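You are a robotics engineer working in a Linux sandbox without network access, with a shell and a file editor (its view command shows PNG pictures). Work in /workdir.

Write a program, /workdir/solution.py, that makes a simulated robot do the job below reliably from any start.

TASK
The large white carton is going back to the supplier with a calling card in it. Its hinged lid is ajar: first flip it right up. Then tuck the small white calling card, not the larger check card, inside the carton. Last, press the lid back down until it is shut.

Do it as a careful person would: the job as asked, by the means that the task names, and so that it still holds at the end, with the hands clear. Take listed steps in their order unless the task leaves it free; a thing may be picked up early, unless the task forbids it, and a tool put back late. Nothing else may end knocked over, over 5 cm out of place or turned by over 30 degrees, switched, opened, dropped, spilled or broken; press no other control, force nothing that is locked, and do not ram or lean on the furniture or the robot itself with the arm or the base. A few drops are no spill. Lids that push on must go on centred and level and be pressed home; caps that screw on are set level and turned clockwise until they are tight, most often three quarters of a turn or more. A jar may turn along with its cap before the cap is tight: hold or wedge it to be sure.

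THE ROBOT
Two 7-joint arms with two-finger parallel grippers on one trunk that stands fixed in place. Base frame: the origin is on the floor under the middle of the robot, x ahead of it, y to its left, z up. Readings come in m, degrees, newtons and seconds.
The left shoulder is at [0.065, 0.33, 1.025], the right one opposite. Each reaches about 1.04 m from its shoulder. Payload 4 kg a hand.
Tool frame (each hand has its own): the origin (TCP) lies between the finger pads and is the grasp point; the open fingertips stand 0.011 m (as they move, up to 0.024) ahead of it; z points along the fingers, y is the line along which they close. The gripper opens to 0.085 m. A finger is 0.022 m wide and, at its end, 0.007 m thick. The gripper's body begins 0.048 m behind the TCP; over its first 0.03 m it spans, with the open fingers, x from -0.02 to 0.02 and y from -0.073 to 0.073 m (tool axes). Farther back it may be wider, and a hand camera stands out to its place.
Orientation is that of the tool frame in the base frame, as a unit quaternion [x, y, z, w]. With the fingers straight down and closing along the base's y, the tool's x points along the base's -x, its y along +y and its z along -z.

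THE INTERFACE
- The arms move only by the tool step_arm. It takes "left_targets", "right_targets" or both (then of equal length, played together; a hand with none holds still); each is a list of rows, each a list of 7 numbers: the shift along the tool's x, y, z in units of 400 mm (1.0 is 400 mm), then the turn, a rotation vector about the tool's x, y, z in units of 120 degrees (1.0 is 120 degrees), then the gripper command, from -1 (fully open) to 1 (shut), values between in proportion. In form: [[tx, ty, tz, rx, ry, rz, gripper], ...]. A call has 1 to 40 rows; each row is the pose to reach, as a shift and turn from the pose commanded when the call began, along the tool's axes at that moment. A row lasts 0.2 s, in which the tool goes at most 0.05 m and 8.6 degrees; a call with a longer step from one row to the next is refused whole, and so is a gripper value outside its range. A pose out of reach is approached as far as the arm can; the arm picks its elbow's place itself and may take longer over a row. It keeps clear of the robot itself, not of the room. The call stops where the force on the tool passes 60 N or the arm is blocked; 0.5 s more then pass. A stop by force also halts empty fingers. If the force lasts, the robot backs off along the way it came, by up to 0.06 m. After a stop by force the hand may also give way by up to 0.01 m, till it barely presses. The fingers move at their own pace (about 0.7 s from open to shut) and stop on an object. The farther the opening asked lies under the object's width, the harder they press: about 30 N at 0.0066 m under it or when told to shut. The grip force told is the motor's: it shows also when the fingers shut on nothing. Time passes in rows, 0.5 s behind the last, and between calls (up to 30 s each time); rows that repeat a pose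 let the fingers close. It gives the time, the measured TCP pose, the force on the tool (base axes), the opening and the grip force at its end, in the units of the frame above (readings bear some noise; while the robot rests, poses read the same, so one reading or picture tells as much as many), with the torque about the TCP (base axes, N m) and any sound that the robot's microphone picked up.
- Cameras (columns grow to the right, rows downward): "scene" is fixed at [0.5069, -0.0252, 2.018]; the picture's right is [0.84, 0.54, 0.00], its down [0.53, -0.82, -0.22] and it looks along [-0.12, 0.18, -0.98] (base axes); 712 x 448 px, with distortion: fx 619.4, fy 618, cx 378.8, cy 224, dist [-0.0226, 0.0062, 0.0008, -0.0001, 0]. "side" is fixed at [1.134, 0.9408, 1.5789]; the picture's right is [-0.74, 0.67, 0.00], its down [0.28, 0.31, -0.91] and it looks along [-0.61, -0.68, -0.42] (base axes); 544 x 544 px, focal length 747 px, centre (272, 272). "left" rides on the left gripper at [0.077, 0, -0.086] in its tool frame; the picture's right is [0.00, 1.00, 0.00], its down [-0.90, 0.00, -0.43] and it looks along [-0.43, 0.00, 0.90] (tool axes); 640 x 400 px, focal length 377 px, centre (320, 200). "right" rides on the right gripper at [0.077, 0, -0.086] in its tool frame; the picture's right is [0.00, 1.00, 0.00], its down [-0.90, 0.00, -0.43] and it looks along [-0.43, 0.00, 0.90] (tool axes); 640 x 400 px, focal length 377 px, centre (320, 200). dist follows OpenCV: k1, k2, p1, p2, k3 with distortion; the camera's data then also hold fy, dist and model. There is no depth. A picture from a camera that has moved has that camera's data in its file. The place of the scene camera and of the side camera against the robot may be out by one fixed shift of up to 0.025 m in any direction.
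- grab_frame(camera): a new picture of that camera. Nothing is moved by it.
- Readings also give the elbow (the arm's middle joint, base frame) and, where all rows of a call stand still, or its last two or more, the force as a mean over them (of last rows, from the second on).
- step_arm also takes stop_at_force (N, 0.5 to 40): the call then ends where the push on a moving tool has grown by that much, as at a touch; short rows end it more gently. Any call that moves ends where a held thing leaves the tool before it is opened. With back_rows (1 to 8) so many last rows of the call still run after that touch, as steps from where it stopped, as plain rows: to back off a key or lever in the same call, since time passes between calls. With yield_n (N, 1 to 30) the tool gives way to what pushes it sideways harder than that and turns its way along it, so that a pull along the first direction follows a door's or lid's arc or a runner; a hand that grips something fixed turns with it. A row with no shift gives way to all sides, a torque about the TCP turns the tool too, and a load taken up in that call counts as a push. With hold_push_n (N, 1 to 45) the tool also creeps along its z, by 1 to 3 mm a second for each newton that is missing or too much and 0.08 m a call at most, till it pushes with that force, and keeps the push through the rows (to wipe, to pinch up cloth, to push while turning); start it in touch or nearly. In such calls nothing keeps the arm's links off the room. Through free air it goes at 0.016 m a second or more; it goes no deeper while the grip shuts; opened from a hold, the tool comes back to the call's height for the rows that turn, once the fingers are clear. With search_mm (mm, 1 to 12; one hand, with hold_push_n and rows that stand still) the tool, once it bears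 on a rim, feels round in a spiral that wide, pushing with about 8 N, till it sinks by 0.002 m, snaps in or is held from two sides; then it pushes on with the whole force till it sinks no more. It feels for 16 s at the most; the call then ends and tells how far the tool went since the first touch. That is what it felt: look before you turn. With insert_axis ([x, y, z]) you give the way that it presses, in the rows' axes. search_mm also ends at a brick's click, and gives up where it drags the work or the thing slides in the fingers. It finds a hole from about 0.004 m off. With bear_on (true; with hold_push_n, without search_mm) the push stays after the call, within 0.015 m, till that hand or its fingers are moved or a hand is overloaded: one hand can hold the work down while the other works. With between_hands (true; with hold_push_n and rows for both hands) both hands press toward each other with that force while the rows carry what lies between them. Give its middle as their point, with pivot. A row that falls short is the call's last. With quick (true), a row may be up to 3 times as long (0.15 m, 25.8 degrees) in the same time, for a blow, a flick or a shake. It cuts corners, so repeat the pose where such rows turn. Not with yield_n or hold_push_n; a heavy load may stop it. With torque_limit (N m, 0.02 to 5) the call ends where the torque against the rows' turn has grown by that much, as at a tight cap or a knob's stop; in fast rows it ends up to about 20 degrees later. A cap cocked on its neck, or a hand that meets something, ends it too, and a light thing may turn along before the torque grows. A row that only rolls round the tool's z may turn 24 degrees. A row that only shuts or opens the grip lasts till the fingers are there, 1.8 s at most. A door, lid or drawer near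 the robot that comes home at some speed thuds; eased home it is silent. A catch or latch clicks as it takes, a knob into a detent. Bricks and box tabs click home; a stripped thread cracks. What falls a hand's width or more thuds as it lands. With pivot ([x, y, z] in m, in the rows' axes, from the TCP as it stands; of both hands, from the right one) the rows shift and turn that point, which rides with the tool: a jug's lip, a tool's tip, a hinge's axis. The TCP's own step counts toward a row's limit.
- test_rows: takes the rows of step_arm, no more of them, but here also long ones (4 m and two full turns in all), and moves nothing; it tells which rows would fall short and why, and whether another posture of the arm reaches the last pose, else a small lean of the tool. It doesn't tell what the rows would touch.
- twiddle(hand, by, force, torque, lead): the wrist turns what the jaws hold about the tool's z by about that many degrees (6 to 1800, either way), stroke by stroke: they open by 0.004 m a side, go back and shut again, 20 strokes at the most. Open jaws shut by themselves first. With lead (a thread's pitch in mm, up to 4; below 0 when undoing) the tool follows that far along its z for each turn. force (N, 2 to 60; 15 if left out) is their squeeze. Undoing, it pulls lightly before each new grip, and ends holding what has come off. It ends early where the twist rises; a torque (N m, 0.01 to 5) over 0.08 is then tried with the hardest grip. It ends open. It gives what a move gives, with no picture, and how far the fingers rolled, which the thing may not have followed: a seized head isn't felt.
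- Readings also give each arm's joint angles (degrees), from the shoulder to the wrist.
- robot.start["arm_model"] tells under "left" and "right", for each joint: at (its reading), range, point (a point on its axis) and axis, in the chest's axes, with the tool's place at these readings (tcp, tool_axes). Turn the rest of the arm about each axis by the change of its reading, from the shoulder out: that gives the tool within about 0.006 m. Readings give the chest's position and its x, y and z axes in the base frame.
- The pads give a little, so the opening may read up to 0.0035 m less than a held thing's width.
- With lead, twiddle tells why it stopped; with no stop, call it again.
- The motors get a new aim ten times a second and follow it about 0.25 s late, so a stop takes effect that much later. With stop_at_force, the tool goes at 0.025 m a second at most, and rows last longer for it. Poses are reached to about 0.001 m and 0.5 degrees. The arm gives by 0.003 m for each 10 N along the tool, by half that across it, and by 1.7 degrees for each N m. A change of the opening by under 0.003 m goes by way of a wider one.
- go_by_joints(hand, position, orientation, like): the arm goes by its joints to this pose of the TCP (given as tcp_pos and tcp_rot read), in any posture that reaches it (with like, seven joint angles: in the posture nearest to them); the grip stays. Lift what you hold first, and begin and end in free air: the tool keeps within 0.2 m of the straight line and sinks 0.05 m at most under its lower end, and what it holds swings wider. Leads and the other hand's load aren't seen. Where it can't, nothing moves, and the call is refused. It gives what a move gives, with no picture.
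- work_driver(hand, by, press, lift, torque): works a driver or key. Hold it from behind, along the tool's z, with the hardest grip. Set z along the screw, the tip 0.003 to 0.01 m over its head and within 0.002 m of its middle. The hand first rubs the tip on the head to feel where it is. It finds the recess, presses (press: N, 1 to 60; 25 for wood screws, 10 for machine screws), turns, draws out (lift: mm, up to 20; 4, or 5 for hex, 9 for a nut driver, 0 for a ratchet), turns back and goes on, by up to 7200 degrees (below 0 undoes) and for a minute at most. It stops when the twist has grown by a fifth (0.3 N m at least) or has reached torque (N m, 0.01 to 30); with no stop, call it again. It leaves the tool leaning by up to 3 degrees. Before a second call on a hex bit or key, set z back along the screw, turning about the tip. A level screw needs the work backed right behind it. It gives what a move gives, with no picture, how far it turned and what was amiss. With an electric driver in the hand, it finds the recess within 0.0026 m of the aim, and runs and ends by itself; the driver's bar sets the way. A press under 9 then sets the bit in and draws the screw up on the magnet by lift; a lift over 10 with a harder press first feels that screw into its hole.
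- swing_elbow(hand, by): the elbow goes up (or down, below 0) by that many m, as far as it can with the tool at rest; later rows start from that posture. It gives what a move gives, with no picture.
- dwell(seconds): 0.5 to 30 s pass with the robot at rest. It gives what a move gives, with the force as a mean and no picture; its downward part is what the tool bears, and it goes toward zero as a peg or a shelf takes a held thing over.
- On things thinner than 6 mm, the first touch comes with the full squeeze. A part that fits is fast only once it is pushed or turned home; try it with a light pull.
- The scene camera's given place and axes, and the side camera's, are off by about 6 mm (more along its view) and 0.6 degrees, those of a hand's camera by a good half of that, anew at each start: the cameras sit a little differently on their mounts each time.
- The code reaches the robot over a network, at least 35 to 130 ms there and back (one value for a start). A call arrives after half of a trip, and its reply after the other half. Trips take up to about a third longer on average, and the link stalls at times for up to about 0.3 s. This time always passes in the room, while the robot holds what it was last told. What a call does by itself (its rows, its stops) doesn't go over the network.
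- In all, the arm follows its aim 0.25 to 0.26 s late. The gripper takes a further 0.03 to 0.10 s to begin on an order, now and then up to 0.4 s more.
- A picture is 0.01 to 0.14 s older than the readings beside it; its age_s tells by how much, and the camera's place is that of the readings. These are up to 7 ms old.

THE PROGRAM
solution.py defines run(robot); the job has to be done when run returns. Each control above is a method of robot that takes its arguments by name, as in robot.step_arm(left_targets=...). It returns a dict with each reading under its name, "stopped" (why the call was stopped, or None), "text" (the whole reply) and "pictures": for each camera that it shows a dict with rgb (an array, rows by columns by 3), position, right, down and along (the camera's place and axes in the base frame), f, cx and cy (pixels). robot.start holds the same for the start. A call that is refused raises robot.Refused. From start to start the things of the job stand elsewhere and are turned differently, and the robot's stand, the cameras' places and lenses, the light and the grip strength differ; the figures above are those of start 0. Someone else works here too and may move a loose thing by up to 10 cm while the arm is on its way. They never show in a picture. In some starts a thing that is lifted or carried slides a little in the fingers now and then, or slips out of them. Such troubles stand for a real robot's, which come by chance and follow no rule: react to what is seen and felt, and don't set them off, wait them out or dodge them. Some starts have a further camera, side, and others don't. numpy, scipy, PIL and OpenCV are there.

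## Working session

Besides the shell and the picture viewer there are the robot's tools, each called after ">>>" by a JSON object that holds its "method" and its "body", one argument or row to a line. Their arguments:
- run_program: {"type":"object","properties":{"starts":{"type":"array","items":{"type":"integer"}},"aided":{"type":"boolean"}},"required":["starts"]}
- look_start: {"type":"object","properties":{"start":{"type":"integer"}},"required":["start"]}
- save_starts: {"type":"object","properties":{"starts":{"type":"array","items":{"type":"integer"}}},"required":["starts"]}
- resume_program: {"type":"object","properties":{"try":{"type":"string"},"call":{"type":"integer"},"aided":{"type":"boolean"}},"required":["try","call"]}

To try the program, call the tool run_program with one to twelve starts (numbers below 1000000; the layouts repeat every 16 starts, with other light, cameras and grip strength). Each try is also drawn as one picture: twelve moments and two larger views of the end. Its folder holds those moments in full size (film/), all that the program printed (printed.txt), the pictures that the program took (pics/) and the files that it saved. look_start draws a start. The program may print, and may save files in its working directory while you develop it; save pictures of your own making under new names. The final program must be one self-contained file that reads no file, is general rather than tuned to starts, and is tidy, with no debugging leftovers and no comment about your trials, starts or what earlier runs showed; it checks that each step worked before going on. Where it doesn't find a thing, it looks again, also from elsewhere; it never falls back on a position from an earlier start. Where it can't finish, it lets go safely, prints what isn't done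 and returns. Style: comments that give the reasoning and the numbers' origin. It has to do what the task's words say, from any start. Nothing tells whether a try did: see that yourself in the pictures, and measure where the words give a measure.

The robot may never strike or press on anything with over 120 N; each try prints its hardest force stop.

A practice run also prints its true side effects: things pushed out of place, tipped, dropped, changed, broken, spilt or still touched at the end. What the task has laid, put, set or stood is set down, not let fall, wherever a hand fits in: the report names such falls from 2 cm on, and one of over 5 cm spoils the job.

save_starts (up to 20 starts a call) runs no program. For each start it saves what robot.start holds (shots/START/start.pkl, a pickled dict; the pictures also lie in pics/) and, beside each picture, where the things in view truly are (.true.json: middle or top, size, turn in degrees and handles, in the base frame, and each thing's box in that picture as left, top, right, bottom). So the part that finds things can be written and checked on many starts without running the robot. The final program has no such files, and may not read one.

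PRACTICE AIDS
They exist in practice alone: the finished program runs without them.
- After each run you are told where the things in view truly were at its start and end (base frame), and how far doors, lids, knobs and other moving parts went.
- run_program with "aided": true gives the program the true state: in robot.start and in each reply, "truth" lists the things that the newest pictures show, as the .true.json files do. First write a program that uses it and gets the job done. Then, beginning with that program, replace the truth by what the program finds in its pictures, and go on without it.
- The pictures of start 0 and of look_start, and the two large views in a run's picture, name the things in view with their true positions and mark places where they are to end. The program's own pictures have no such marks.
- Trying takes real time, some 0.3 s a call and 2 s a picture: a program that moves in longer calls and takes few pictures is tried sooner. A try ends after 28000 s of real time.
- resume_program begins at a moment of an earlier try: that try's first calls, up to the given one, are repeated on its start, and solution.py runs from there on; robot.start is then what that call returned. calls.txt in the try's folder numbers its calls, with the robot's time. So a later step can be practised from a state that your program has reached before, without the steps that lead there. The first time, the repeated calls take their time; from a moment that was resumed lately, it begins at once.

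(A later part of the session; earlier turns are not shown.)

```bash
cd /workdir; sed -n 1,360p dev/f_job.py
```

```text
# --------------------------------------------------------------------------- getting about

class Plan:
    """One way of doing a move: the hand, its poses, what speaks against it, and how it was made."""

    def __init__(self, hand, poses, cost, way=None):
        self.hand, self.poses, self.cost, self.way = hand, poses, cost, way
        self.joints = self.merit = None


def other(hand):
    return HANDS[1 - HANDS.index(hand)]


class Mover:
    """Chooses among plans by what the arms can reach, and brings an arm to a plan's first pose."""

    REST = np.array([-30.0, -10, 0, 90, 0, 100, 0])   # drawn in, turned outward, fingers down
    EASY = 18   # comfort beyond this is worth little

    def __init__(self, robot):
        self.body = Body(robot)
        self.edge = Edge(0.35, 0.0)   # until it is seen, the table is taken to begin at the trunk
        self.carton = None
        self.barred = {hand: np.zeros((0, 7)) for hand in HANDS}   # postures that have failed

    def room(self, hand, idle_joints, lid=True):
        """The room for one arm, with the other in the given posture."""
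        idle = self.body.arms[other(hand)]
        balls = [idle.column, idle.forward(idle_joints, np.vstack([idle.HAND, idle.FINGERS]))[2]]
        if self.carton:
            balls.append(self.carton.balls if lid else self.carton.walls)
        else:
            # A carton that has not been found may stand anywhere along the table's front.
            balls.append([[self.edge.x0 + x, y, TABLE_Z + 0.08, 0.09]
                          for x in (0.09, 0.2) for y in np.arange(-0.5, 0.55, 0.07)])
        return Room(self.edge.x0, balls)

    def rank(self, plans, keep, lid=True):
        """The best few plans that can be followed, each with the posture to begin in."""
        rooms, good = {hand: self.room(hand, self.REST, lid) for hand in HANDS}, []
        for plan in sorted(plans, key=lambda plan: plan.cost):
            if len(good) == keep and good[-1].merit > self.EASY + 3 - plan.cost:
                break
            joints, comfort = self.body.arms[plan.hand].follow(plan.poses, rooms[plan.hand])
            fresh = cdist(joints, self.barred[plan.hand], "chebyshev").min(1, initial=99) > 8
            far = np.abs(joints - self.body.joints(plan.hand)).sum(1)
            merit = np.minimum(comfort, self.EASY) + 0.1 * np.minimum(comfort, 40) - far / 150
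            merit = np.where((comfort > 2) & fresh, merit - plan.cost, -np.inf)
            if np.isfinite(merit.max()):
                plan.joints, plan.merit = joints[merit.argmax()], merit.max()
                good = sorted(good + [plan], key=lambda plan: -plan.merit)[:keep]
        return good

    def travel(self, hand, pose, joints):
        self.body.travel(hand, pose, joints, self.room(hand, self.body.joints(other(hand))))

    def rest(self, hand):
        if np.abs(self.body.joints(hand) - self.REST)[:6].max() > 20:
            joints = np.r_[self.REST[:6], np.clip(self.body.joints(hand)[6], -90, 90)]
            self.travel(hand, self.body.arms[hand].forward(joints)[:2], joints)

    def bar(self, plan):
        self.barred[plan.hand] = np.vstack([self.barred[plan.hand], plan.joints])

    def begin(self, plans, what, lid=True):
        """Go to the first pose of the best plan that the robot, too, says it can follow."""
        plans = [plan for plan in plans if self.body.holding in (None, plan.hand)]
        for _ in range(8):
            best = self.rank(plans, 1, lid)
            if not best:
                break
            plan, holding = best[0], self.body.holding
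            self.rest(other(plan.hand))
            try:
                self.travel(plan.hand, plan.poses[0], plan.joints)
                if len(plan.poses) == 1 or self.body.reaches(plan.hand, plan.poses[1:]):
                    return plan
            except Hitch:
                if holding != self.body.holding:
                    raise
            self.bar(plan)
        raise Hitch(f"no arm can reach {what}")


# --------------------------------------------------------------------------- looking

class Looker(Mover):
    """Keeps track of where the table's edge, the carton and the card are."""

    def __init__(self, robot):
        super().__init__(robot)
        self.mounts = dict.fromkeys(HANDS, Mount())
        self.ground = self.card = None
        self.lid = AJAR             # the lid's angle when it was last seen
        self.lid_touched = False    # ... and whether it may have turned since
        self.card_place = None      # where the card was last seen or held
        self.card_lifted = False    # only a card that was once lifted can lie face down
        self.doubt = 0.85           # a carton borne out less than this has been moved

    def view(self, hand):
        picture = self.body.picture(hand)
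        return View(picture, self.body.pose(hand), self.body.opening[hand], self.mounts[hand])

    def look(self, target, eyes, tops=range(0, 360, 45), hands=HANDS):
        """A picture of target from one of some (eye, cost), its top toward one of these degrees."""
        plans = [Plan(hand, [view_pose(eye, target, heading(math.radians(top)))], cost)
                 for (eye, cost), top, hand in itertools.product(eyes, tops, hands)]
        front = np.vstack([Arm.FINGERS, HELD_CARD] if self.body.holding else [Arm.FINGERS])
        plans = [plan for plan in plans if not self.carton or self.carton.gap(riding(plan.poses, front)) > 0.01]
        return self.view(self.begin(plans, "a place to look from").hand)

    def look_over(self, hand, inner):
        """One of each hand's two pictures of the table's front: from its outer side, or the middle."""
        side = 1 if hand == "left" else -1
        if inner:
            eye, target = [self.edge.x0 + 0.06, 0.04 * side, 1.38], [self.edge.x0 + 0.16, 0.1 * side]
        else:
            eye, target = [0.55, 0.36 * side, 1.42], [0.63, 0.2 * side]
        eyes = [(np.add(eye, [dx, 0, -dz]), 80 * (dx + dz)) for dx in (0, 0.05) for dz in (0, 0.05)]
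        return self.look(np.r_[target, TABLE_Z], eyes, tops=[0], hands=[hand])

    def sweep(self):
        """Pictures of the table's front from every side that can be had, one by one."""
        for hand, inner in itertools.product(HANDS, (False, True)):
            with contextlib.suppress(Hitch):
                yield self.look_over(hand, inner)

    def survey(self):
        """Find how the cameras sit, the table's edge, the clutter, the carton and the card."""
        views = []
        for hand in HANDS:
            self.body.grip(hand, OPEN)
            own = []
            for inner in (False, True):
                own.append(self.look_over(hand, inner))
                self.edge = find_edge(views + own) or self.edge
            # The mounts are out by up to 0.01 m, more than the touches can bear.
            mount = find_mount(own) or find_mount(own[:1]) or find_mount(own[1:])
            if mount is None:
                raise Hitch(f"the {hand} camera does not make out its own fingers")
            self.mounts[hand] = mount
            for view in own:
                view.place(mount)
            views += own
        edge = find_edge(views)
        if edge is None:
            raise Hitch("the table's edge is not to be seen")
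        self.edge = edge
        self.locate_carton(views)
        self.ground = Ground(views, self.edge, self.carton)
        self.note_card(striped_card(views, self.edge))

    # ---- the carton

    def look_at_carton(self, carton, bearing):
        """A slanting picture of the carton, if it can be had from so many degrees off its front."""
        target = carton.at(0, 0.02 * (carton.lid > math.pi / 2), 0.09)
        eyes = [(target + 0.33 * (math.cos(rise) * heading(carton.yaw + math.radians(way - 90)) + math.sin(rise) * UP),
                 abs(math.degrees(wrap(math.radians(abs(way) - bearing)))) / 10 + 10 * rise)
                for way in range(-165, 180, 30) for rise in np.radians([35, 55])]
        return self.look(target, eyes)

    def locate_carton(self, views=()):
        """Search the table for the carton, with more pictures until there is no doubt."""
        self.carton, sweep = None, self.sweep()
        views = list(views or itertools.islice(sweep, 2))
        lids = [self.lid] + [lid for lid in (AJAR, RIGHT_UP, math.pi / 2) if abs(lid - self.lid) > 0.25]
        for bearing in (60, 120) * 4:
            # Only the last pictures count: older ones may be from before somebody moved it.
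            finds = (find_carton(views[-4:], self.edge, lid) for lid in lids)
            carton, sure = next((find for find in finds if find), (None, False))
            if sure:
                self.carton, self.lid = carton, carton.lid
                return
            views.append(self.look_at_carton(carton, bearing) if carton else next(sweep, None))
            if views[-1] is None:
                break
        raise Hitch("the carton is not to be seen")

    def see_carton(self, view):
        """Follow the carton, and its lid if that was touched, in a picture from close by."""
        carton = track_carton(self.carton, [view], self.lid_touched)
        share, length = borne_out(carton, [view])
        if share < self.doubt:
            # Should it turn out not to have moved, a poor picture must not stop the work for ever.
            self.carton, self.doubt = None, self.doubt - 0.07
            raise Hitch("the carton is not where it was")
        if length > 400:
            moved = carton.distance(self.carton)
            self.carton, self.lid = carton, carton.lid
            self.lid_touched &= support(carton, [view])[1][Carton.LID_EDGES].sum() < 200
            if moved > 0.025:
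                raise Hitch("the carton has moved")

    def expect_lid(self, lid):
        self.carton, self.lid, self.lid_touched = Carton(*self.carton.values[:3], lid), lid, True

    def need_carton(self):
        """Make sure that the carton's place and its lid's angle are known."""
        if self.carton is None:
            self.locate_carton()
        if self.lid_touched:
            self.see_carton(self.look_at_carton(self.carton, 105 if self.lid > math.pi / 2 else 45))

    def look_inside(self):
        eyes = [(self.carton.at(0, -0.01, height), 100 * abs(height - 0.33)) for height in (0.31, 0.33, 0.35)]
        view = self.look(self.carton.foot, eyes)
        self.see_carton(view)
        return floor_marks(view, self.carton)

    # ---- the card

    def note_card(self, card):
        self.card = card
        if card:
            self.card_place = card.centre
            self.ground.clear(card)
        return card

    def card_in(self, view, near=None):
        """The card, either face up, in one picture; if a place is given, then near that. Or None."""
        def wanted(point):
            return (self.carton.beside(point[None])[0] > 0.012
                    and (near is None or np.linalg.norm(point - near) < 0.15))

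        card = striped_card([view], self.edge)
        if card and wanted(card.centre):
            return card
        return blank_card(view, self.edge, wanted) if self.card_lifted else None

    def look_for_card(self, place, bearings):
        """Pictures of a place on the table from above and from each of these sides, one by one."""
        for bearing in (None, *bearings):
            aside = 0 * UP if bearing is None else 0.2 * heading(math.radians(bearing))
            eyes = [(place + aside + [x, 0, z], 60 * abs(x) + 60 * (z - 0.3))
                    for x in (0, -0.05, 0.05) for z in (0.3, 0.36)]
            with contextlib.suppress(Hitch):
                yield self.look(place, eyes)

    def locate_card(self, far):
        """Search for the card round its last place or, if far, all along the table."""
        if far:
            places = [self.edge.at(y) + 0.12 * self.edge.inward for y in np.arange(-0.45, 0.5, 0.18)]
            views = itertools.chain(self.sweep(), *(self.look_for_card(place, (90, -90)) for place in places))
        else:
            views = self.look_for_card(self.card_place, (90, -90, 180)) if self.card_place is not None else ()
        return any(self.note_card(self.card_in(view)) for view in views)

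    def see_card(self, hand, away, expected):
        """Follow the card from just over it; if the fingers hide it, from farther away too."""
        for step in (0, 0.07):
            if step:
                self.body.shift(hand, step * away)
            view = self.view(hand)
            card = None
            if not expected.face_up:
                card = best_card([expected, nearby(expected, [view], 0.018, range(-30, 31, 6))], [view])
            card = card or self.card_in(view, expected.centre)
            if card:
                return self.note_card(card)
        self.card = None
        raise Hitch("the card is not where it was")


# --------------------------------------------------------------------------- the job

class Job(Looker):
    ENTRY = 0.015          # how far the fingertips go in under the lid's side edge
    LID_RADIUS = 0.079     # the fingers (0.022 wide) then stay short of the tuck flap
    CARD_INSIDE = 0.0075   # the card's middle stays this far inside the table's edge
    STAGE = 0.033          # it is lined up this much farther in, where all of it lies on the table
    CARD_AHEAD = TIP + CARD_L / 2 + CARD_INSIDE + 0.002   # its far end from the pinching TCP

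    def __init__(self, robot):
        super().__init__(robot)
        self.empty = None   # the marks on the carton's floor before the card went in
        self.felt_in = False   # whether the card was felt to stand on that floor

    # ---- the lid

    def lid_path(self, end, skew, tilt, side, opening):
        """Poses for the shut fingertips: outside, ready, in under the lid, round the hinge, out."""
        carton = self.carton
        level = turn(end * skew * UP) @ (-end * carton.ex)
        axes = tool_axes(level * math.cos(tilt) - UP * math.sin(tilt), side * np.cross(UP, level))

        def tip(degrees, inside, radius=self.LID_RADIUS):
            point = carton.round_hinge(end * (CARTON_L / 2 - inside), radius, math.radians(degrees))
            return by_tip(point, axes)

        # The lid runs about 7 degrees ahead of the fingertips' middle, by their half thickness.
        lid, radius, entry = math.degrees(carton.lid), self.LID_RADIUS, self.ENTRY
        if not opening:
            first, last = lid + 32, 28
        elif lid > 45:
            first, last = lid - 30, 140
        else:
            # The gap is tallest near the front; there the tips' lower corner just clears the rim.
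            radius = 0.084
            first, last = math.degrees(math.asin((0.0025 + 0.007 * math.cos(tilt)) / radius)), 140
            # Any farther in, the fingers' slanting back would meet the lid and shove the carton.
            entry = 0.007 / math.tan(tilt) - 0.012 * skew
        ready = tip(first, -0.03, radius)
        arc = [tip(a, np.interp(a, (65, 100), (entry, self.ENTRY)))
               for a in np.linspace(first, last, 2 + int(abs(last - first) / 6))[1:]]
        back = last - math.copysign(16, last - first)
        away = tip(back, -0.03)
        return [(ready[0] - 0.04 * level + 0.06 * UP, axes), ready, tip(first, entry, radius), *arc,
                tip(back, self.ENTRY), away, (away[0] - 0.04 * level + 0.05 * UP, axes)]

    def turn_lid(self, opening):
        """Lead the lid round its hinge, right up or back to ajar."""
        body, plans = self.body, []
        for end, skew, tilt, side in itertools.product((1, -1), (0, -18, 18), (30, 38, 45), (1, -1)):
            way = (end, math.radians(skew), math.radians(tilt), side, opening)
            # A flat hand along the hinge fits the gap best, and a camera in front sees into it.
            # Fingers that point against the lid's way wedge the carton aside.
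            against = skew > 0 if opening else skew < 0
            cost = abs(skew) / 6 + (tilt - 30) / 4 * (1 + against) + 2 * against + (end != side)
            plans += [Plan(hand, self.lid_path(*way), cost, way) for hand in HANDS]
        plan = self.begin(plans, "the lid", lid=False)
        hand, outward = plan.hand, plan.way[0] * self.carton.ex
        body.grip(hand, 0.0)
        with body.way_out(hand, 0.05 * outward, 0.08 * UP):
            self.see_carton(self.view(hand))
            body.move(hand, self.lid_path(*plan.way)[1:2], step=0.02)
            self.see_carton(self.view(hand))
            path = self.lid_path(*plan.way)
            body.move(hand, path[1:2])
            body.move(hand, path[2:3], step=0.006)
            self.expect_lid(RIGHT_UP if opening else AJAR)
            body.move(hand, path[3:-3], step=0.01)
            body.move(hand, path[-3:], step=0.02)
            self.see_carton(self.view(hand))
        self.need_carton()

    def open_lid(self):
        self.need_carton()
        if self.lid < math.radians(135):
            self.turn_lid(opening=True)
        if self.lid < math.radians(135):
            raise Hitch("the lid is not right up")
        if self.empty is None:
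            self.empty = self.look_inside()

    def leans(self, hand, point, angles):
        """Rotation vectors that lean a downward hand's wrist toward its shoulder, with a cost."""
        outward = unit((point - self.body.arms[hand].shoulder) * [1, 1, 0])
        return [(np.cross(outward, UP) * math.radians(angle), angle / 4) for angle in angles]

    def press_path(self, lean, roll):
        """Poses for pressing the middle of the lid near its front edge: outside, ready, down."""
        axes = turn(lean) @ tool_axes(-UP, heading(self.carton.yaw + roll))
        arc = [by_tip(self.carton.round_hinge(0, 0.083, a) + tip_rise(lean), axes)
               for a in np.linspace(self.lid + math.radians(14), math.radians(4), 4)]
        return [(arc[0][0] + 0.06 * unit(UP - axes[:, 2]), axes), *arc]
```

```bash
cd /workdir; sed -n 361,700p dev/f_job.py; cat dev/z_aided.py; cat off.py vp.py
```

```text
    def press_lid(self):
        body = self.body
        plans = [Plan(hand, self.press_path(lean, roll), cost, (lean, roll))
                 for hand in HANDS for lean, cost in self.leans(hand, self.carton.foot, (0, 15, 30))
                 for roll in np.radians(np.arange(0, 360, 45))]
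        plan = self.begin(plans, "the lid's top", lid=False)
        hand = plan.hand
        body.grip(hand, 0.0)
        self.see_carton(self.view(hand))
        path = self.press_path(*plan.way)
        self.expect_lid(0.0)
        with body.way_out(hand, 0.08 * UP):
            body.move(hand, path[1:2], step=0.02)
            if not (body.move(hand, path[2:], step=0.005, stop_at_force=5)
                    or body.feel(hand, -0.016 * UP, 5)):
                raise Hitch("the fingertips met no lid")
            # 6 N seats the tuck flap and is far from crushing the carton.
            body.stand(hand, 4, hold_push_n=6)
            proud = body.pose(hand)[0][2] - path[-1][0][2] + 0.083 * math.sin(math.radians(4))
            if proud > 0.005:
                raise Hitch("the lid does not go down")
            body.shift(hand, 0.02 * UP, step=0.01)
            body.move(hand, path[:1])
        self.need_carton()

    def shut_lid(self):
        self.need_carton()
        if self.lid > math.radians(45):
            self.turn_lid(opening=False)
        if self.lid <= math.radians(45):
            self.press_lid()
        if self.lid > SHUT:
            raise Hitch("the lid is not shut")

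    # ---- sliding the card

    def spot(self, y, skew):
        """Where the card is to lie, overhanging, for a pinch at y; and the way of its long sides."""
        yaw = self.edge.yaw + skew
        return self.edge.at(y) + heading(yaw) * self.CARD_INSIDE / math.cos(skew), yaw

    def lies_at(self, spot, yaw):
        off = self.card.centre - spot
        return (abs(half_wrap(yaw - self.card.yaw)) < math.radians(7)
                and abs(off @ heading(yaw + math.pi / 2)) < 0.015 and abs(off @ self.edge.inward) < 0.0028)

    def next_stroke(self, spot, yaw):
        """The places that the card is to pass in the next stroke, and its yaw at the last."""
        start, change = self.card.centre, half_wrap(yaw - self.card.yaw)
        # Only a card that was seen lined up and near is pushed out over the edge.
        if abs(change) < math.radians(18) and np.linalg.norm(start - spot) < 0.055:
            stops, last = [start, spot], True
        else:
            whole = self.ground.routes(start, self.carton)(spot + self.STAGE * heading(yaw))[1]
            # Out of a tight place it goes in short strokes, which a leaning hand can follow.
            tight = self.ground.toll(start[None], self.carton)[0] > 2.5 and self.edge.depth(start) > 0.03
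            stops = shortened(whole, 0.06 if tight else 0.2)
            last = np.allclose(stops[-1], whole[-1])
        # The card turns with the fingertips only while it slides, by 0.6 degrees a millimetre at most.
        length, needed = run_lengths(stops)[-1], abs(math.degrees(change)) / 600
        if needed > length + 0.004 and last:
            detours = np.array([stops[-1] + (needed - length) / 2 * heading(yaw + a) for a in (0, 0.8, -0.8, 1.5, -1.5)])
            detour = detours[self.ground.toll(detours, self.carton).argmin()]
            stops = stops[:-1] + [detour, stops[-1]]
        elif needed > length + 0.004:
            change *= length / needed
        return stops[1:], yaw - half_wrap(yaw - self.card.yaw) + change, change

    def slide_path(self, stops, yaw, change, lean, roll):
        """Poses for the shut fingertips: over the card, on it, along the stops, lifted off."""
        change += half_wrap(yaw - change - self.card.yaw)
        stops = [self.card.centre, *stops]
        lengths, axes = run_lengths(stops), turn(lean) @ tool_axes(-UP, heading(roll))
        # The fingertips bear on the half that will stay on the table.
        poses = [by_tip(p + 0.012 * heading(yaw - change + t) + tip_rise(lean), turn(t * UP) @ axes)
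                 for p, t in zip(stops, change * lengths / max(lengths[-1], 1e-6))]
        first, last = ((p + 0.06 * unit(UP - r[:, 2]), r) for p, r in (poses[0], poses[-1]))
        return [first, *poses, last]

    def slide_plans(self, stroke):
        plans = []
        for hand in HANDS:
            leans = self.leans(hand, self.card.centre, (0, 12, 25))
            leans += [(math.radians(angle) * heading(a), angle / 3)
                      for angle in (25, 40) for a in np.radians(np.arange(0, 360, 45))]
            for (lean, cost), roll in itertools.product(leans, np.radians(np.arange(0, 360, 30))):
                poses = self.slide_path(*stroke, lean, roll)
                balls = riding(poses, SHUT_HAND)
                low = balls[balls[:, 2] - balls[:, 3] < TABLE_Z + CLUTTER_HEIGHT - 0.01]
                gap, clutter = self.carton.gap(balls), (self.ground.beside(low) - low[:, 3]).min()
                if gap > 0.002:
                    cost += 700 * max(0.015 - gap, 0) + 400 * max(0.005 - clutter, 0)
                    plans.append(Plan(hand, poses, cost, (*stroke, lean, roll)))
        return plans

    def slide(self, hand, path):
        body, away = self.body, unit(path[0][0] - path[1][0])
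        with body.way_out(hand, 0.06 * away):
            over = (path[1][0] + 0.008 * UP, path[1][1])
            touched = (body.move(hand, [over], step=0.005, stop_at_force=4)
                       or body.feel(hand, -0.016 * UP, 3))
            if not touched or body.pose(hand)[0][2] > path[1][0][2] + 0.005:
                raise Hitch("the fingertips did not come down at the table's level")
            body.stand(hand, 3, hold_push_n=10)
            level = (body.pose(hand)[0] - path[1][0]) * UP
            # At 10 N and 15 mm a second the card goes with the fingertips; faster, it lags.
            body.move(hand, [(p + level, r) for p, r in path[2:-1]], step=0.003, degrees=2.5, hold_push_n=10)
            body.shift(hand, 0.012 * UP, step=0.004)
            body.move(hand, path[-1:])

    def slide_card(self, spot, yaw):
        """Slide the card, stroke by stroke, until it is seen to lie at the spot."""
        for _ in range(12):
            plan = self.begin(self.slide_plans(self.next_stroke(spot, yaw)), "the card")
            hand, before = plan.hand, self.card
            self.body.grip(hand, 0.0)
            self.see_card(hand, unit(plan.poses[0][0] - plan.poses[1][0]), before)
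            moved = np.linalg.norm(self.card.centre - before.centre)
            if moved > 0.03:
                raise Hitch("the card has been moved")
            if (moved < 0.01 and abs(half_wrap(self.card.yaw - before.yaw)) < 0.2
                    and not self.lies_at(spot, yaw)):
                path = self.slide_path(*plan.way)
                self.slide(hand, path)
                self.see_card(hand, unit(path[-1][0] - path[-2][0]),
                              Card(*plan.way[0][-1][:2], plan.way[1], self.card.face_up))
            if self.lies_at(spot, yaw):
                return
        raise Hitch("the card does not come to lie over the edge")

    # ---- carrying the card

    def pinch_path(self, y, skew, side):
        """Poses of the level hand at the table's edge: outside, ready, near, touching, lifted, clear."""
        ahead = heading(self.edge.yaw + skew)
        axes = tool_axes(ahead, side * np.cross(UP, ahead))
        # A little high, so that the lower finger lifts the card and the upper one never levers it.
        touch = by_tip(self.edge.at(y) + 0.0015 * UP, axes, TIP + 0.011 * abs(math.tan(skew)))[0]
        return [(touch + shift, axes) for shift in (
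            -0.05 * ahead + 0.07 * UP, -0.045 * ahead, -0.008 * ahead, 0 * UP,
            -0.002 * ahead + 0.025 * UP, 0.06 * ahead + 0.07 * UP)]

    def tuck_path(self, along, across, roll):
        """Poses for the hanging card: over the carton, at its mouth, standing on its floor."""
        carton = self.carton
        axes = turn(across * carton.ex) @ turn(along * carton.ey) @ tool_axes(-UP, heading(carton.yaw + roll))
        # The foot goes between two cups, set off against the lean to keep the hand in the mouth's middle.
        foot = carton.at(-math.copysign(CUP_PITCH / 2, along), 0.06 * math.sin(across),
                         CARTON_FLOOR + CARD_W / 2 * abs(axes[2, 0]))
        low = foot - 0.045 * axes[:, 2]
        return [by_tip(p, axes, self.CARD_AHEAD) for p in (np.r_[low[:2], TABLE_Z + CARTON_H + 0.03], low, foot)]

    def tuck_plans(self, hand):
        plans = []
        for along, across, roll in itertools.product((-13, -8, 8, 13), (0, -12, 12), (-90, -70, -110, 90, 70, 110)):
            way = np.radians([along, across, roll])
            cost = abs(along) / 5 + abs(across) / 6 + abs(abs(roll) - 90) / 6
            plans.append(Plan(hand, self.tuck_path(*way), cost, way))
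        return plans

    def fetch_path(self, pinch, tuck, height):
        """The whole way from the table's edge into the carton, passing so high over its mouth."""
        pinch, tuck = self.pinch_path(*pinch), self.tuck_path(*tuck)
        (p0, r0), (p1, r1) = pinch[-1], tuck[0]
        # The fingers are turned down first and rolled afterwards, which keeps the hand high.
        down = turn(0.6 * Rotation.align_vectors([r1[:, 2]], [r0[:, 2]])[0].as_rotvec()) @ r0
        half = p0 + 0.3 * (p1 - p0)
        half[0], half[2] = max(half[0], self.edge.x0 + 0.05), p1[2] + height - 0.02
        return pinch + [(half, down @ turn(0.4 * Rotation.from_matrix(down.T @ r1).as_rotvec())),
                        (p1 + height * UP, r1)] + tuck

    def fetch_plans(self):
        """Choose the hand, the place on the edge and the whole way from there into the carton."""
        route, laden = self.ground.routes(self.card.centre, self.carton), np.vstack([SHUT_HAND, HELD_CARD])
        pinches, plans = [], []
        for y, skew in itertools.product(np.arange(-0.6, 0.61, 0.04), np.radians([0, -10, 10, -20, 20])):
            spot, yaw = self.spot(y, skew)
            if cdist([spot[:2]], self.carton.balls[:, :2]).min() > 0.09:
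                cost = 12 * abs(skew) + 25 * route(spot + self.STAGE * heading(yaw))[0] + 10 * abs(y - self.carton.foot[1])
                for side in (1, -1):
                    poses = self.pinch_path(y, skew, side)
                    if self.carton.gap(riding(poses, laden)) > 0.025:
                        pinches.append((poses, cost, (y, skew, side)))
        for hand in HANDS:
            tucks = self.rank(self.tuck_plans(hand), 8)
            for pinch, tuck in itertools.product(self.rank([Plan(hand, *pinch) for pinch in pinches], 8), tucks):
                for height in (0.02, 0.05, 0.08):
                    poses = self.fetch_path(pinch.way, tuck.way, height)
                    if self.carton.gap(riding(poses[:-3], laden)) > 0.025:
                        cost = pinch.cost + tuck.cost + 30 * height
                        plans.append(Plan(hand, poses, cost, (pinch.way, tuck.way, height)))
                        break
        plans = self.rank(plans, 60)
        if not plans:
            raise Hitch("there is no way to carry the card from the edge to the carton")
        return plans

    def pinch_card(self, plan):
        body, hand, path = self.body, plan.hand, plan.poses
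        body.grip(hand, 0.022)
        view = self.view(hand)
        if borne_out(fit(self.card, [view], [0.003, 0.003, 0.05], (5, 3, 2)), [view])[0] < 0.65:
            self.card = None
            raise Hitch("the card no longer lies at the edge")
        ahead = path[0][1][:, 2]
        with body.way_out(hand, -0.045 * ahead, 0.07 * UP):
            body.move(hand, path[1:2], step=0.02)
            body.move(hand, path[2:3], step=0.01)
            # The lower finger finds the table's edge, and is drawn off it to shut freely.
            if not body.feel(hand, 0.02 * ahead, 2.5):
                raise Hitch("the lower finger met no table edge")
            body.shift(hand, -0.0018 * ahead + (path[3][0] - body.pose(hand)[0]) * UP)
        body.holding, self.card, self.card_lifted = hand, None, True
        body.grip(hand, 0.0)

    def carry_card(self, plan):
        """Bring the pinched card over the carton, looking on the way whether it is in the fingers."""
        body, hand, views = self.body, plan.hand, []
        try:
            with body.way_out(hand, 0.05 * UP):
                for stage in (slice(4, 6), slice(6, 7), slice(7, 8)):
                    body.move(hand, self.fetch_path(*plan.way)[stage], step=0.018, degrees=6)
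                    views.append(self.view(hand))
                    if len(views) > 1:
                        self.see_carton(views[-1])
        finally:
            self.card_place = np.r_[by_tip(*body.pose(hand), -0.04)[0][:2], TABLE_Z]
        if not any(holds_card(view) for view in views):
            body.holding, self.card_place = None, self.spot(*plan.way[0][:2])[0]
            raise Hitch("the fingers came up empty")

    def fetch_card(self):
        """Slide the card to the edge, pinch it and carry it over the carton. Gives the way in."""
        plans = self.fetch_plans()
        chosen = plans[0].way[0][:2]
        self.slide_card(*self.spot(*chosen))
        # The pinch follows the card as it lies.
        along = heading(self.card.yaw)
        y = (self.card.centre - along * self.edge.depth(self.card.centre) / (along @ self.edge.inward))[1]
        skew = half_wrap(self.card.yaw - self.edge.yaw)
        plans = [plan for plan in plans if plan.way[0][:2] == chosen]
        for plan in plans:
            plan.way = ((y, skew, plan.way[0][2]), *plan.way[1:])
            plan.poses = self.fetch_path(*plan.way)
        plan = self.begin(plans, "the card's overhanging end")
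        self.pinch_card(plan)
        self.carry_card(plan)
        return plan.way[1]

    def stand_card(self, path):
        """Lower the held card along a path and let it go. True if it was felt to stand."""
        body, hand, down = self.body, self.body.holding, path[-1][1][:, 2]
        with body.way_out(hand, -0.045 * down, 0.09 * UP):
            body.move(hand, path[:-1], step=0.012)
            # The card may jut out some millimetres less than it did at the pinch.
            stands = body.feel(hand, path[-1][0] - body.pose(hand)[0] + 0.008 * down, 2)
            if (path[-1][0] - body.pose(hand)[0]) @ down > 0.02:
                raise Hitch("the card is caught before it is down")
            body.holding = None
            body.grip(hand, 0.008)
            body.move(hand, path[-2::-1], step=0.01)
        return stands

    def card_is_inside(self):
        """Whether the carton's floor shows edges that it did not have when the lid was first up."""
        new = self.look_inside() - 1.5 * cv2.dilate(self.empty, np.ones((5, 5)))
        return (new > 0.012).sum() > 80

    def tuck_card(self):
        self.open_lid()
        if self.body.holding:
            plan = self.begin(self.tuck_plans(self.body.holding), "into the carton")
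            self.bar(plan)
            self.see_carton(self.view(plan.hand))
            way = plan.way
        else:
            # A card that has slipped lies near where it was, or has fallen in by itself.
            if not self.card and not self.locate_card(far=False):
                if self.felt_in or self.card_is_inside():
                    return
                if not self.locate_card(far=True):
                    raise Hitch("the card is not to be seen")
            self.felt_in = False
            way = self.fetch_card()
        self.felt_in = self.stand_card(self.tuck_path(*way))
        if not self.card_is_inside():
            raise Hitch("the card is not to be seen in the carton")

    # ---- the whole

    def attempt(self, step, what, tries):
        for _ in range(tries):
            try:
                step()
                return True
            except Hitch as hitch:
                print(f"While trying to {what}: {hitch}.")
        return False

    def put_card_down(self):
        """Stand a card that is still in the fingers on the bare table, leaning so that it falls inward."""
        places = np.array([self.edge.at(y) + 0.08 * self.edge.inward for y in np.arange(-0.4, 0.41, 0.05)])
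        tolls = self.ground.toll(places, self.carton) if self.carton else 0 * places[:, 0]
        axes = [tool_axes(0.4 * self.edge.inward - UP, heading(self.edge.yaw + a)) for a in (math.pi / 2, -math.pi / 2)]
        plans = [Plan(self.body.holding, [by_tip(place + z * UP, r, self.CARD_AHEAD) for z in (0.2, 0.03, 0)], 10 * toll)
                 for place, toll in zip(places, tolls) for r in axes]
        self.stand_card(self.begin(plans, "a place to put the card down").poses)

    def withdraw(self):
        if self.body.holding:
            self.attempt(self.put_card_down, "put the card down", 1)
        for hand in HANDS:
            self.attempt(lambda: self.rest(hand), f"draw the {hand} hand clear", 2)


def run(robot):
    job = Job(robot)
    steps = [(job.survey, "find the table and the carton", 3), (job.open_lid, "flip the lid right up", 6),
             (job.tuck_card, "tuck the card in", 10), (job.shut_lid, "press the lid shut", 6)]
    while steps and job.attempt(*steps[0]):
        steps.pop(0)
    job.withdraw()
    print("Not done: " + "; ".join(what for _, what, _ in steps) + "." if steps
          else "Done: the card is in the carton and its lid is shut.")


import time, pickle
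np.set_printoptions(precision=4, suppress=True, linewidth=160)
def LOG(*a): print(*a,file=open('log.txt','a'))
_Job=Job
class Job(_Job):
    """dev only: logs estimates against truth; the truth is not used for anything else"""
    def __init__(s,robot):
        super().__init__(robot); s.truth={}; s.take(robot.start); s.n=0; s.t0=time.time()
        call=s.body.call
        def c(control,**kw):
            try: o=call(control,**kw)
            except Hitch as h:
                LOG('REFUSED/SLIP',h,np.round(kw.get('like',0))); raise
            s.take(o)
            if control=='test_rows' and 'fall short' in o['text']: LOG('TEST',o['text'][:200])
            elif control=='go_by_joints':
                d=np.abs(s.body.joints(kw['hand'])-kw['like']).max()
                if d>8: LOG('POSTURE',np.round(kw['like']),s.body.joints(kw['hand']))
            if control=='grab_frame':
                hand=kw['camera']; pic=o['pictures'][hand]; s.n+=1
                import sys; f=sys._getframe(3); tag=f.f_code.co_name
                if tag=='look': tag=f.f_back.f_code.co_name
                pickle.dump(dict(pic={k:v for k,v in pic.items() if k!='rgb'},png=cv2.imencode('.png',pic['rgb'])[1],hand=hand,tag=tag,truth=dict(s.truth),pose=s.body.pose(hand),opening=s.body.opening[hand],mount=s.mounts[hand].values,edge=s.edge.values,carton=s.carton and s.carton.values),open(f'v{s.n:03d}_{tag}.pkl','wb'))
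            return o
        s.body.call=c
        tr=s.body.travel
        def t(hand,pose,joints,room):
            try: tr(hand,pose,joints,room)
            except Hitch as h:
                LOG('TRAVEL',h,s.body.joints(hand),joints.round()); raise
        s.body.travel=t
        fe=s.body.feel
        def f(hand,by,force):
            p=s.body.pose(hand)[0]; r=fe(hand,by,force); LOG('  feel',r,round(1000*np.linalg.norm(s.body.pose(hand)[0]-p),1),'of',round(1000*np.linalg.norm(by),1)); return r
        s.body.feel=f
    def take(s,o):
        for k in o.get('truth',[]):
            if 'top' not in k: s.truth[k['name']]=k
    def log(s,*a): LOG(f"[{s.body.reading['time']:.0f} v{s.n}]",*a)
    def cerr(s):
        c=s.truth.get('large white carton')
        if not s.carton: return None
        if not c: return (s.carton.values*[1000,1000,57.3,57.3]).round(1)
        d=s.carton.values-[*c['centre'][:2],math.radians(c['yaw']),math.radians(s.truth['large white carton lid']['now'])]; d[2]=wrap(d[2])
        return 'err',(d*[1000,1000,57.3,57.3]).round(1),'lid',round(math.degrees(s.lid),1)
    def see_carton(s,view):
        try: super().see_carton(view)
        finally: s.log('carton',s.cerr(),s.carton and np.round(borne_out(s.carton,[view]),2))
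    def locate_carton(s,views=()):
        super().locate_carton(views); s.log('located carton',s.cerr(),'edge',s.edge.values)
    def note_card(s,card):
        import sys; who=sys._getframe(1).f_code.co_name; c=s.truth.get('calling card')
        if card and who!='slide_card':
            s.log('card',who,card.face_up,(card.values*[1000,1000,57.3]).round(1),'depth',round(1000*s.edge.depth(card.centre),1),c and ('err',np.r_[1000*(card.centre-c['centre'])[:2],math.degrees(half_wrap(card.yaw-math.radians(c['yaw'])))].round(1)))
        elif not card: s.log('card',who,None)
        return super().note_card(card)
    def begin(s,plans,what,lid=True):
        t=time.time(); p=super().begin(plans,what,lid)
        s.log('begin',what,p.hand,'merit',round(p.merit,1),'cost',round(p.cost,1),p.joints.round(),p.way is not None and np.round(np.hstack([np.ravel(x) for x in p.way]),2),f'{time.time()-t:.0f}s'); return p
    def look_inside(s):
        m=super().look_inside()
        if s.empty is not None: s.log('inside',[((m-1.5*cv2.dilate(s.empty,np.ones((5,5))))>k).sum() for k in (0.006,0.012,0.02)])
        return m
    def attempt(s,step,what,tries):
        def st():
            try: step()
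            except Hitch as h: s.log('HITCH',h); raise
        r=super().attempt(st,what,tries); s.log('==',what,r,f'real {time.time()-s.t0:.0f}s'); return r
    def pinch_card(s,plan):
        super().pinch_card(plan)
    def slide_card(s,*a):
        super().slide_card(*a)
        if NEG: s.log('NEGATIVE',s.card_is_inside())
NEG=False
PRE={}
DROP={}
_Job2=Job
class Job(_Job2):
    def layout(s,table):
        for k,v in table.items():
            if np.linalg.norm(np.subtract(k,s.truth['large white carton']['centre'][:2]))<0.008: return v
    def survey(s):
        super().survey(); t=s.layout(PRE) if PRE else None
        if t:
            old=s.card; goal=np.array([*t[:2],TABLE_Z]); yaw=math.radians(t[2])
            ch=half_wrap(yaw-s.card.yaw); L=np.linalg.norm(goal-s.card.centre); ch=np.clip(ch,-L*10,L*10)
            plan=s.begin(s.slide_plans(([goal],s.card.yaw+ch,ch)),'PRE'); s.body.grip(plan.hand,0.0)
            s.see_card(plan.hand,UP,old); s.slide(plan.hand,s.slide_path(*plan.way)); s.card=old; s.card_place=old.centre
            s.log('PRE done')
    def carry_card(s,plan):
        t=s.layout(DROP) if DROP else None
        if t and not hasattr(s,'dropped'):
            s.dropped=True; mv=s.body.move
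            def m(hand,poses,**kw):
                pts=subdivide([s.body.pose(hand)]+list(poses),0.01,5)
                for i,p in enumerate(pts):
                    if p[0][2]>1.1 and s.carton.beside(by_tip(*p,0.04)[0][None])[0]<t:
                        s.body.move=mv; mv(hand,pts[:i+1],**kw); s.body.grip(hand,0.01); s.body.grip(hand,0.0); s.body.holding=None
                        raise Hitch('TEST DROP')
                return mv(hand,poses,**kw)
            s.body.move=m
        super().carry_card(plan)
import pickle,numpy as np,math,sys
import solution as S
from solution import *
np.set_printoptions(precision=3, suppress=True, linewidth=170)
class Fake:
    def __init__(s,n): s.start=pickle.load(open(f'shots/{n}/start.pkl','rb'))
import glob,cv2,time
ZERO=Mount(0,0,0,0,0,0)
def load(f,mount=ZERO):
    d=pickle.load(open(f,'rb')); pic=dict(d['pic']); pic['rgb']=cv2.imdecode(d['png'],1)
    v=View(pic,d['pose'],d['opening'],mount); v.d=d; v.name=f; t=d['truth']
    c=t.get('large white carton'); k=t.get('calling card')
    v.carton=c and Carton(*c['centre'][:2],math.radians(c['yaw']),math.radians(t['large white carton lid']['now']))
    v.card=k and Card(*k['centre'][:2],math.radians(k['yaw']),k['tilt']<90)
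    return v
def draw(v,shapes,k=2,box=None,gamma=1,**o):
    im=cv2.resize(np.uint8(255*(v.rgb[...,::-1]/255)**gamma),None,fx=k,fy=k,interpolation=cv2.INTER_CUBIC)
    for s,col in zip(shapes,((0,0,255),(0,255,0),(255,0,0),(0,255,255))):
        if s is None: continue
        for p in v.trace(s,spacing=4).pixels: cv2.circle(im,np.round((p+0.5)*k-0.5).astype(int).tolist(),1,col,-1)
    cs,_=cv2.findContours(cv2.resize(v.free,None,fx=k,fy=k),cv2.RETR_LIST,cv2.CHAIN_APPROX_SIMPLE); cv2.drawContours(im,cs,-1,(255,255,0),1)
    cv2.putText(im,v.name[5:-4],(3,14),0,0.5,(0,255,255),1)
    return im if box is None else im[int(box[1]*k):int(box[3]*k),int(box[0]*k):int(box[2]*k)]
def sheet(ims,cols,f='v/m.png'):
    ims=list(ims)
    while len(ims)%cols: ims.append(np.zeros_like(ims[0]))
    cv2.imwrite(f,np.vstack([np.hstack(ims[i:i+cols]) for i in range(0,len(ims),cols)]))
import sys,cv2,numpy as np,pickle
# vp.py cols width pkl...
cols=int(sys.argv[1]); W=int(sys.argv[2]); ims=[]
for f in sys.argv[3:]:
    d=pickle.load(open(f,'rb')); im=cv2.imdecode(d['png'],1)[...,::-1].copy()
    im=cv2.resize(im,(W,int(W*0.625)),interpolation=cv2.INTER_AREA)
    cv2.putText(im,f.split('/')[-2][-7:]+' '+f.split('/')[-1][:-4],(3,14),0,0.5,(0,255,255),1); ims.append(im)
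while len(ims)%cols: ims.append(np.zeros_like(ims[0]))
cv2.imwrite('v/m.png',np.vstack([np.hstack(ims[i:i+cols]) for i in range(0,len(ims),cols)]))
```

```bash
cd /workdir; ls runs/023_start48 | head -40; head -60 runs/023_start48/log.txt | cut -c1-220; python vp.py 3 560 runs/023_start48/v0{05,06,07,08,16,17,18,19,20,21}*.pkl
```

```text
calls.txt
film
film.png
log.txt
pics
printed.txt
solution.py
v001_look_over.pkl
v002_look_over.pkl
v003_look_over.pkl
v004_look_over.pkl
v005_look_at_carton.pkl
v006_turn_lid.pkl
v007_turn_lid.pkl
v008_turn_lid.pkl
v009_look_inside.pkl
v010_see_card.pkl
v011_see_card.pkl
v012_see_card.pkl
v013_see_card.pkl
v014_pinch_card.pkl
v015_carry_card.pkl
v016_carry_card.pkl
v017_look_for_card.pkl
v018_look_for_card.pkl
v019_look_for_card.pkl
v020_look_for_card.pkl
v021_look_inside.pkl
v022_look_over.pkl
v023_look_over.pkl
v024_look_over.pkl
v025_look_over.pkl
v026_look_for_card.pkl
v027_look_for_card.pkl
v028_look_for_card.pkl
v029_look_for_card.pkl
v030_look_for_card.pkl
v031_look_for_card.pkl
v032_look_for_card.pkl
v033_look_for_card.pkl
[17 v0] begin a place to look from left merit 19.3 cost 0 [-58.   9. -57.  59. -10.  88.  -3.] False 17s
[21 v1] begin a place to look from left merit 19.9 cost 0 [ -84.  -19. -112.   61.    5.   88.  -30.] False 3s
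[34 v2] begin a place to look from right merit 19.5 cost 0 [-14.   6.  -0.  59. -22.  91.   5.] False 12s
[40 v3] begin a place to look from right merit 19.2 cost 0 [ 72.  11.  23.  62.  23.  91. -43.] False 5s
[53 v4] begin a place to look from right merit 13.0 cost 7.6 [ 71.  13.   0. 107.  89.  20. -38.] False 11s
[53 v5] located carton ('err', array([ 2.1,  0.2, -0.2,  0.3]), 'lid', 19.4) edge [ 0.4005 -0.0015]
[53 v5] card survey True [500.8 -20.5 155.5] depth 100.2 ('err', array([ 0.8,  0.5, -0.5]))
[53 v5] == find the table and the carton True real 79s
[62 v5] begin the lid right merit 21.0 cost 0.0 [75. 19. -0. 99. 77. 27. -3.] [1.   0.   0.52 1.   1.  ] 8s
[65 v6] carton ('err', array([ 1.6,  0. , -0.1, -0.2]), 'lid', 18.9) [   1. 1292.]
[66 v7] carton ('err', array([ 1.2,  0.1,  0. , -0.2]), 'lid', 18.9) [   0.98 1332.  ]
[77 v8] carton ('err', array([-0.1,  0.1,  0.2,  0.2]), 'lid', 148.5) [  1. 860.]
POSTURE [ 9.  0. -5. 96. 29. 58. 28.] [20.6 -0.3  6.3 96.4 29.1 57.4 27.5]
POSTURE [-6. -3.  0. 93. -3. 70.  6.] [-14.9  -2.6  -8.2  92.8  -4.   70.4   7. ]
[86 v8] begin a place to look from left merit 21.3 cost 0.0 [-6. -3.  0. 93. -3. 70.  6.] False 12s
[86 v9] carton ('err', array([-0.5,  1.6, -0.2,  1.1]), 'lid', 149.4) [  0.97 956.  ]
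[86 v9] == flip the lid right up True real 124s
[97 v9] begin the card right merit 19.6 cost 0.0 [ 13.  39. -44.  65.  26.  85.  38.] [ 0.44 -0.12  0.93  0.    0.43  0.   -0.    0.    1.57] 12s
[97 v10] card see_card True [500.3 -21.  155.7] depth 99.7 ('err', array([ 0.3, -0. , -0.3]))
  feel True 8.1 of 16.0
[113 v11] card see_card True [ 441.4 -118.7  179.4] depth 40.7 ('err', array([0.4, 0.3, 0.3]))
[117 v11] begin the card right merit 21.5 cost 0.0 [ -3.  26. -47.  87.  19.  75.  14.] [ 0.41 -0.12  0.93  0.    0.01  0.   -0.    0.    1.05] 5s
[117 v12] card see_card True [ 441.5 -118.9  179.3] depth 40.8 ('err', array([0.5, 0.1, 0.3]))
  feel True 8.1 of 16.0
[129 v13] card see_card True [ 408.  -119.9  179.8] depth 7.3 ('err', array([-0. ,  0.1, -0.3]))
POSTURE [ 14.   1.  -4.  88. -25.  50.  -7.] [  2.4   1.6 -16.5  87.8 -23.4  49.9  -8.4]
[146 v13] begin the card's overhanging end left merit 1.0 cost 10.7 [ 89.  51. -10. 106. -91. -99. -67.] [-0.12 -0.01  1.    0.14  0.   -1.57  0.05] 18s
  feel True 7.0 of 20.0
[160 v16] carton ('err', array([-0.5,  1.6, -0.2,  1.1]), 'lid', 149.4) [1. 0.]
[170 v16] HITCH TEST DROP
[174 v16] begin a place to look from left merit 19.4 cost 0.0 [ -26.   17.  -68.   86. -146.  -87.   92.] False 4s
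[174 v17] card <genexpr> None
[180 v17] begin a place to look from left merit 19.6 cost 0.0 [ -82.   61. -124.   89. -144.  -87.  145.] False 7s
[180 v18] card <genexpr> None
[197 v18] begin a place to look from right merit 20.7 cost 0.0 [  1.  17. -43.  94. -21.  33.  10.] False 24s
[197 v19] card <genexpr> None
[205 v19] begin a place to look from left merit 20.9 cost 0.0 [-17. -21.   9. 117. -31.  65. 130.] False 11s
[205 v20] card <genexpr> None
[213 v20] begin a place to look from left merit 20.6 cost 0.0 [-6. -3.  0. 93. -3. 70.  7.] False 9s
[213 v21] carton ('err', array([-0.8,  1.3, -0.1,  1.6]), 'lid', 150.0) [  0.97 808.  ]
[213 v21] inside [np.int64(19), np.int64(13), np.int64(9)]
[216 v21] begin a place to look from left merit 20.0 cost 0 [-14.   6.   0.  59. -22.  91.   5.] False 3s
[216 v22] card <genexpr> None
[222 v22] begin a place to look from left merit 19.2 cost 0 [ 71.  12.  23.  62.  23.  91. -43.] False 7s
[222 v23] card <genexpr> None
POSTURE [ 19.   0.   9.  76.  12.  96. -44.] [ 32.    0.   22.1  76.5  12.5  95.9 -44.6]
[231 v23] begin a place to look from right merit 20.0 cost 0 [-14.   6.  -0.  59. -22.  91.   5.] False 10s
[231 v24] card <genexpr> None
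[238 v24] begin a place to look from right merit 19.2 cost 0 [ -82.  -19. -111.   62.    5.   88.  -31.] False 8s
[238 v25] card <genexpr> None
[242 v25] begin a place to look from right merit 21.1 cost 0.0 [ -86.   28. -101.   91.   32.   76.  -15.] False 4s
[242 v26] card <genexpr> None
[246 v26] begin a place to look from right merit 21.4 cost 0.0 [ -96.  -17. -109.   92.   22.   72.  -15.] False 4s
[246 v27] card <genexpr> None
[250 v27] begin a place to look from right merit 18.9 cost 0.0 [-83.  47. -79.  59.  10.  96.  11.] False 5s
[250 v28] card <genexpr> None
[253 v28] begin a place to look from right merit 21.2 cost 0.0 [-66.  20. -83.  88.  11.  73.  30.] False 3s
[253 v29] card <genexpr> None
[264 v29] begin a place to look from left merit 20.8 cost 0.0 [ 43.  17.   0.  81. -13.  46. -43.] False 12s
[264 v30] card <genexpr> None
```

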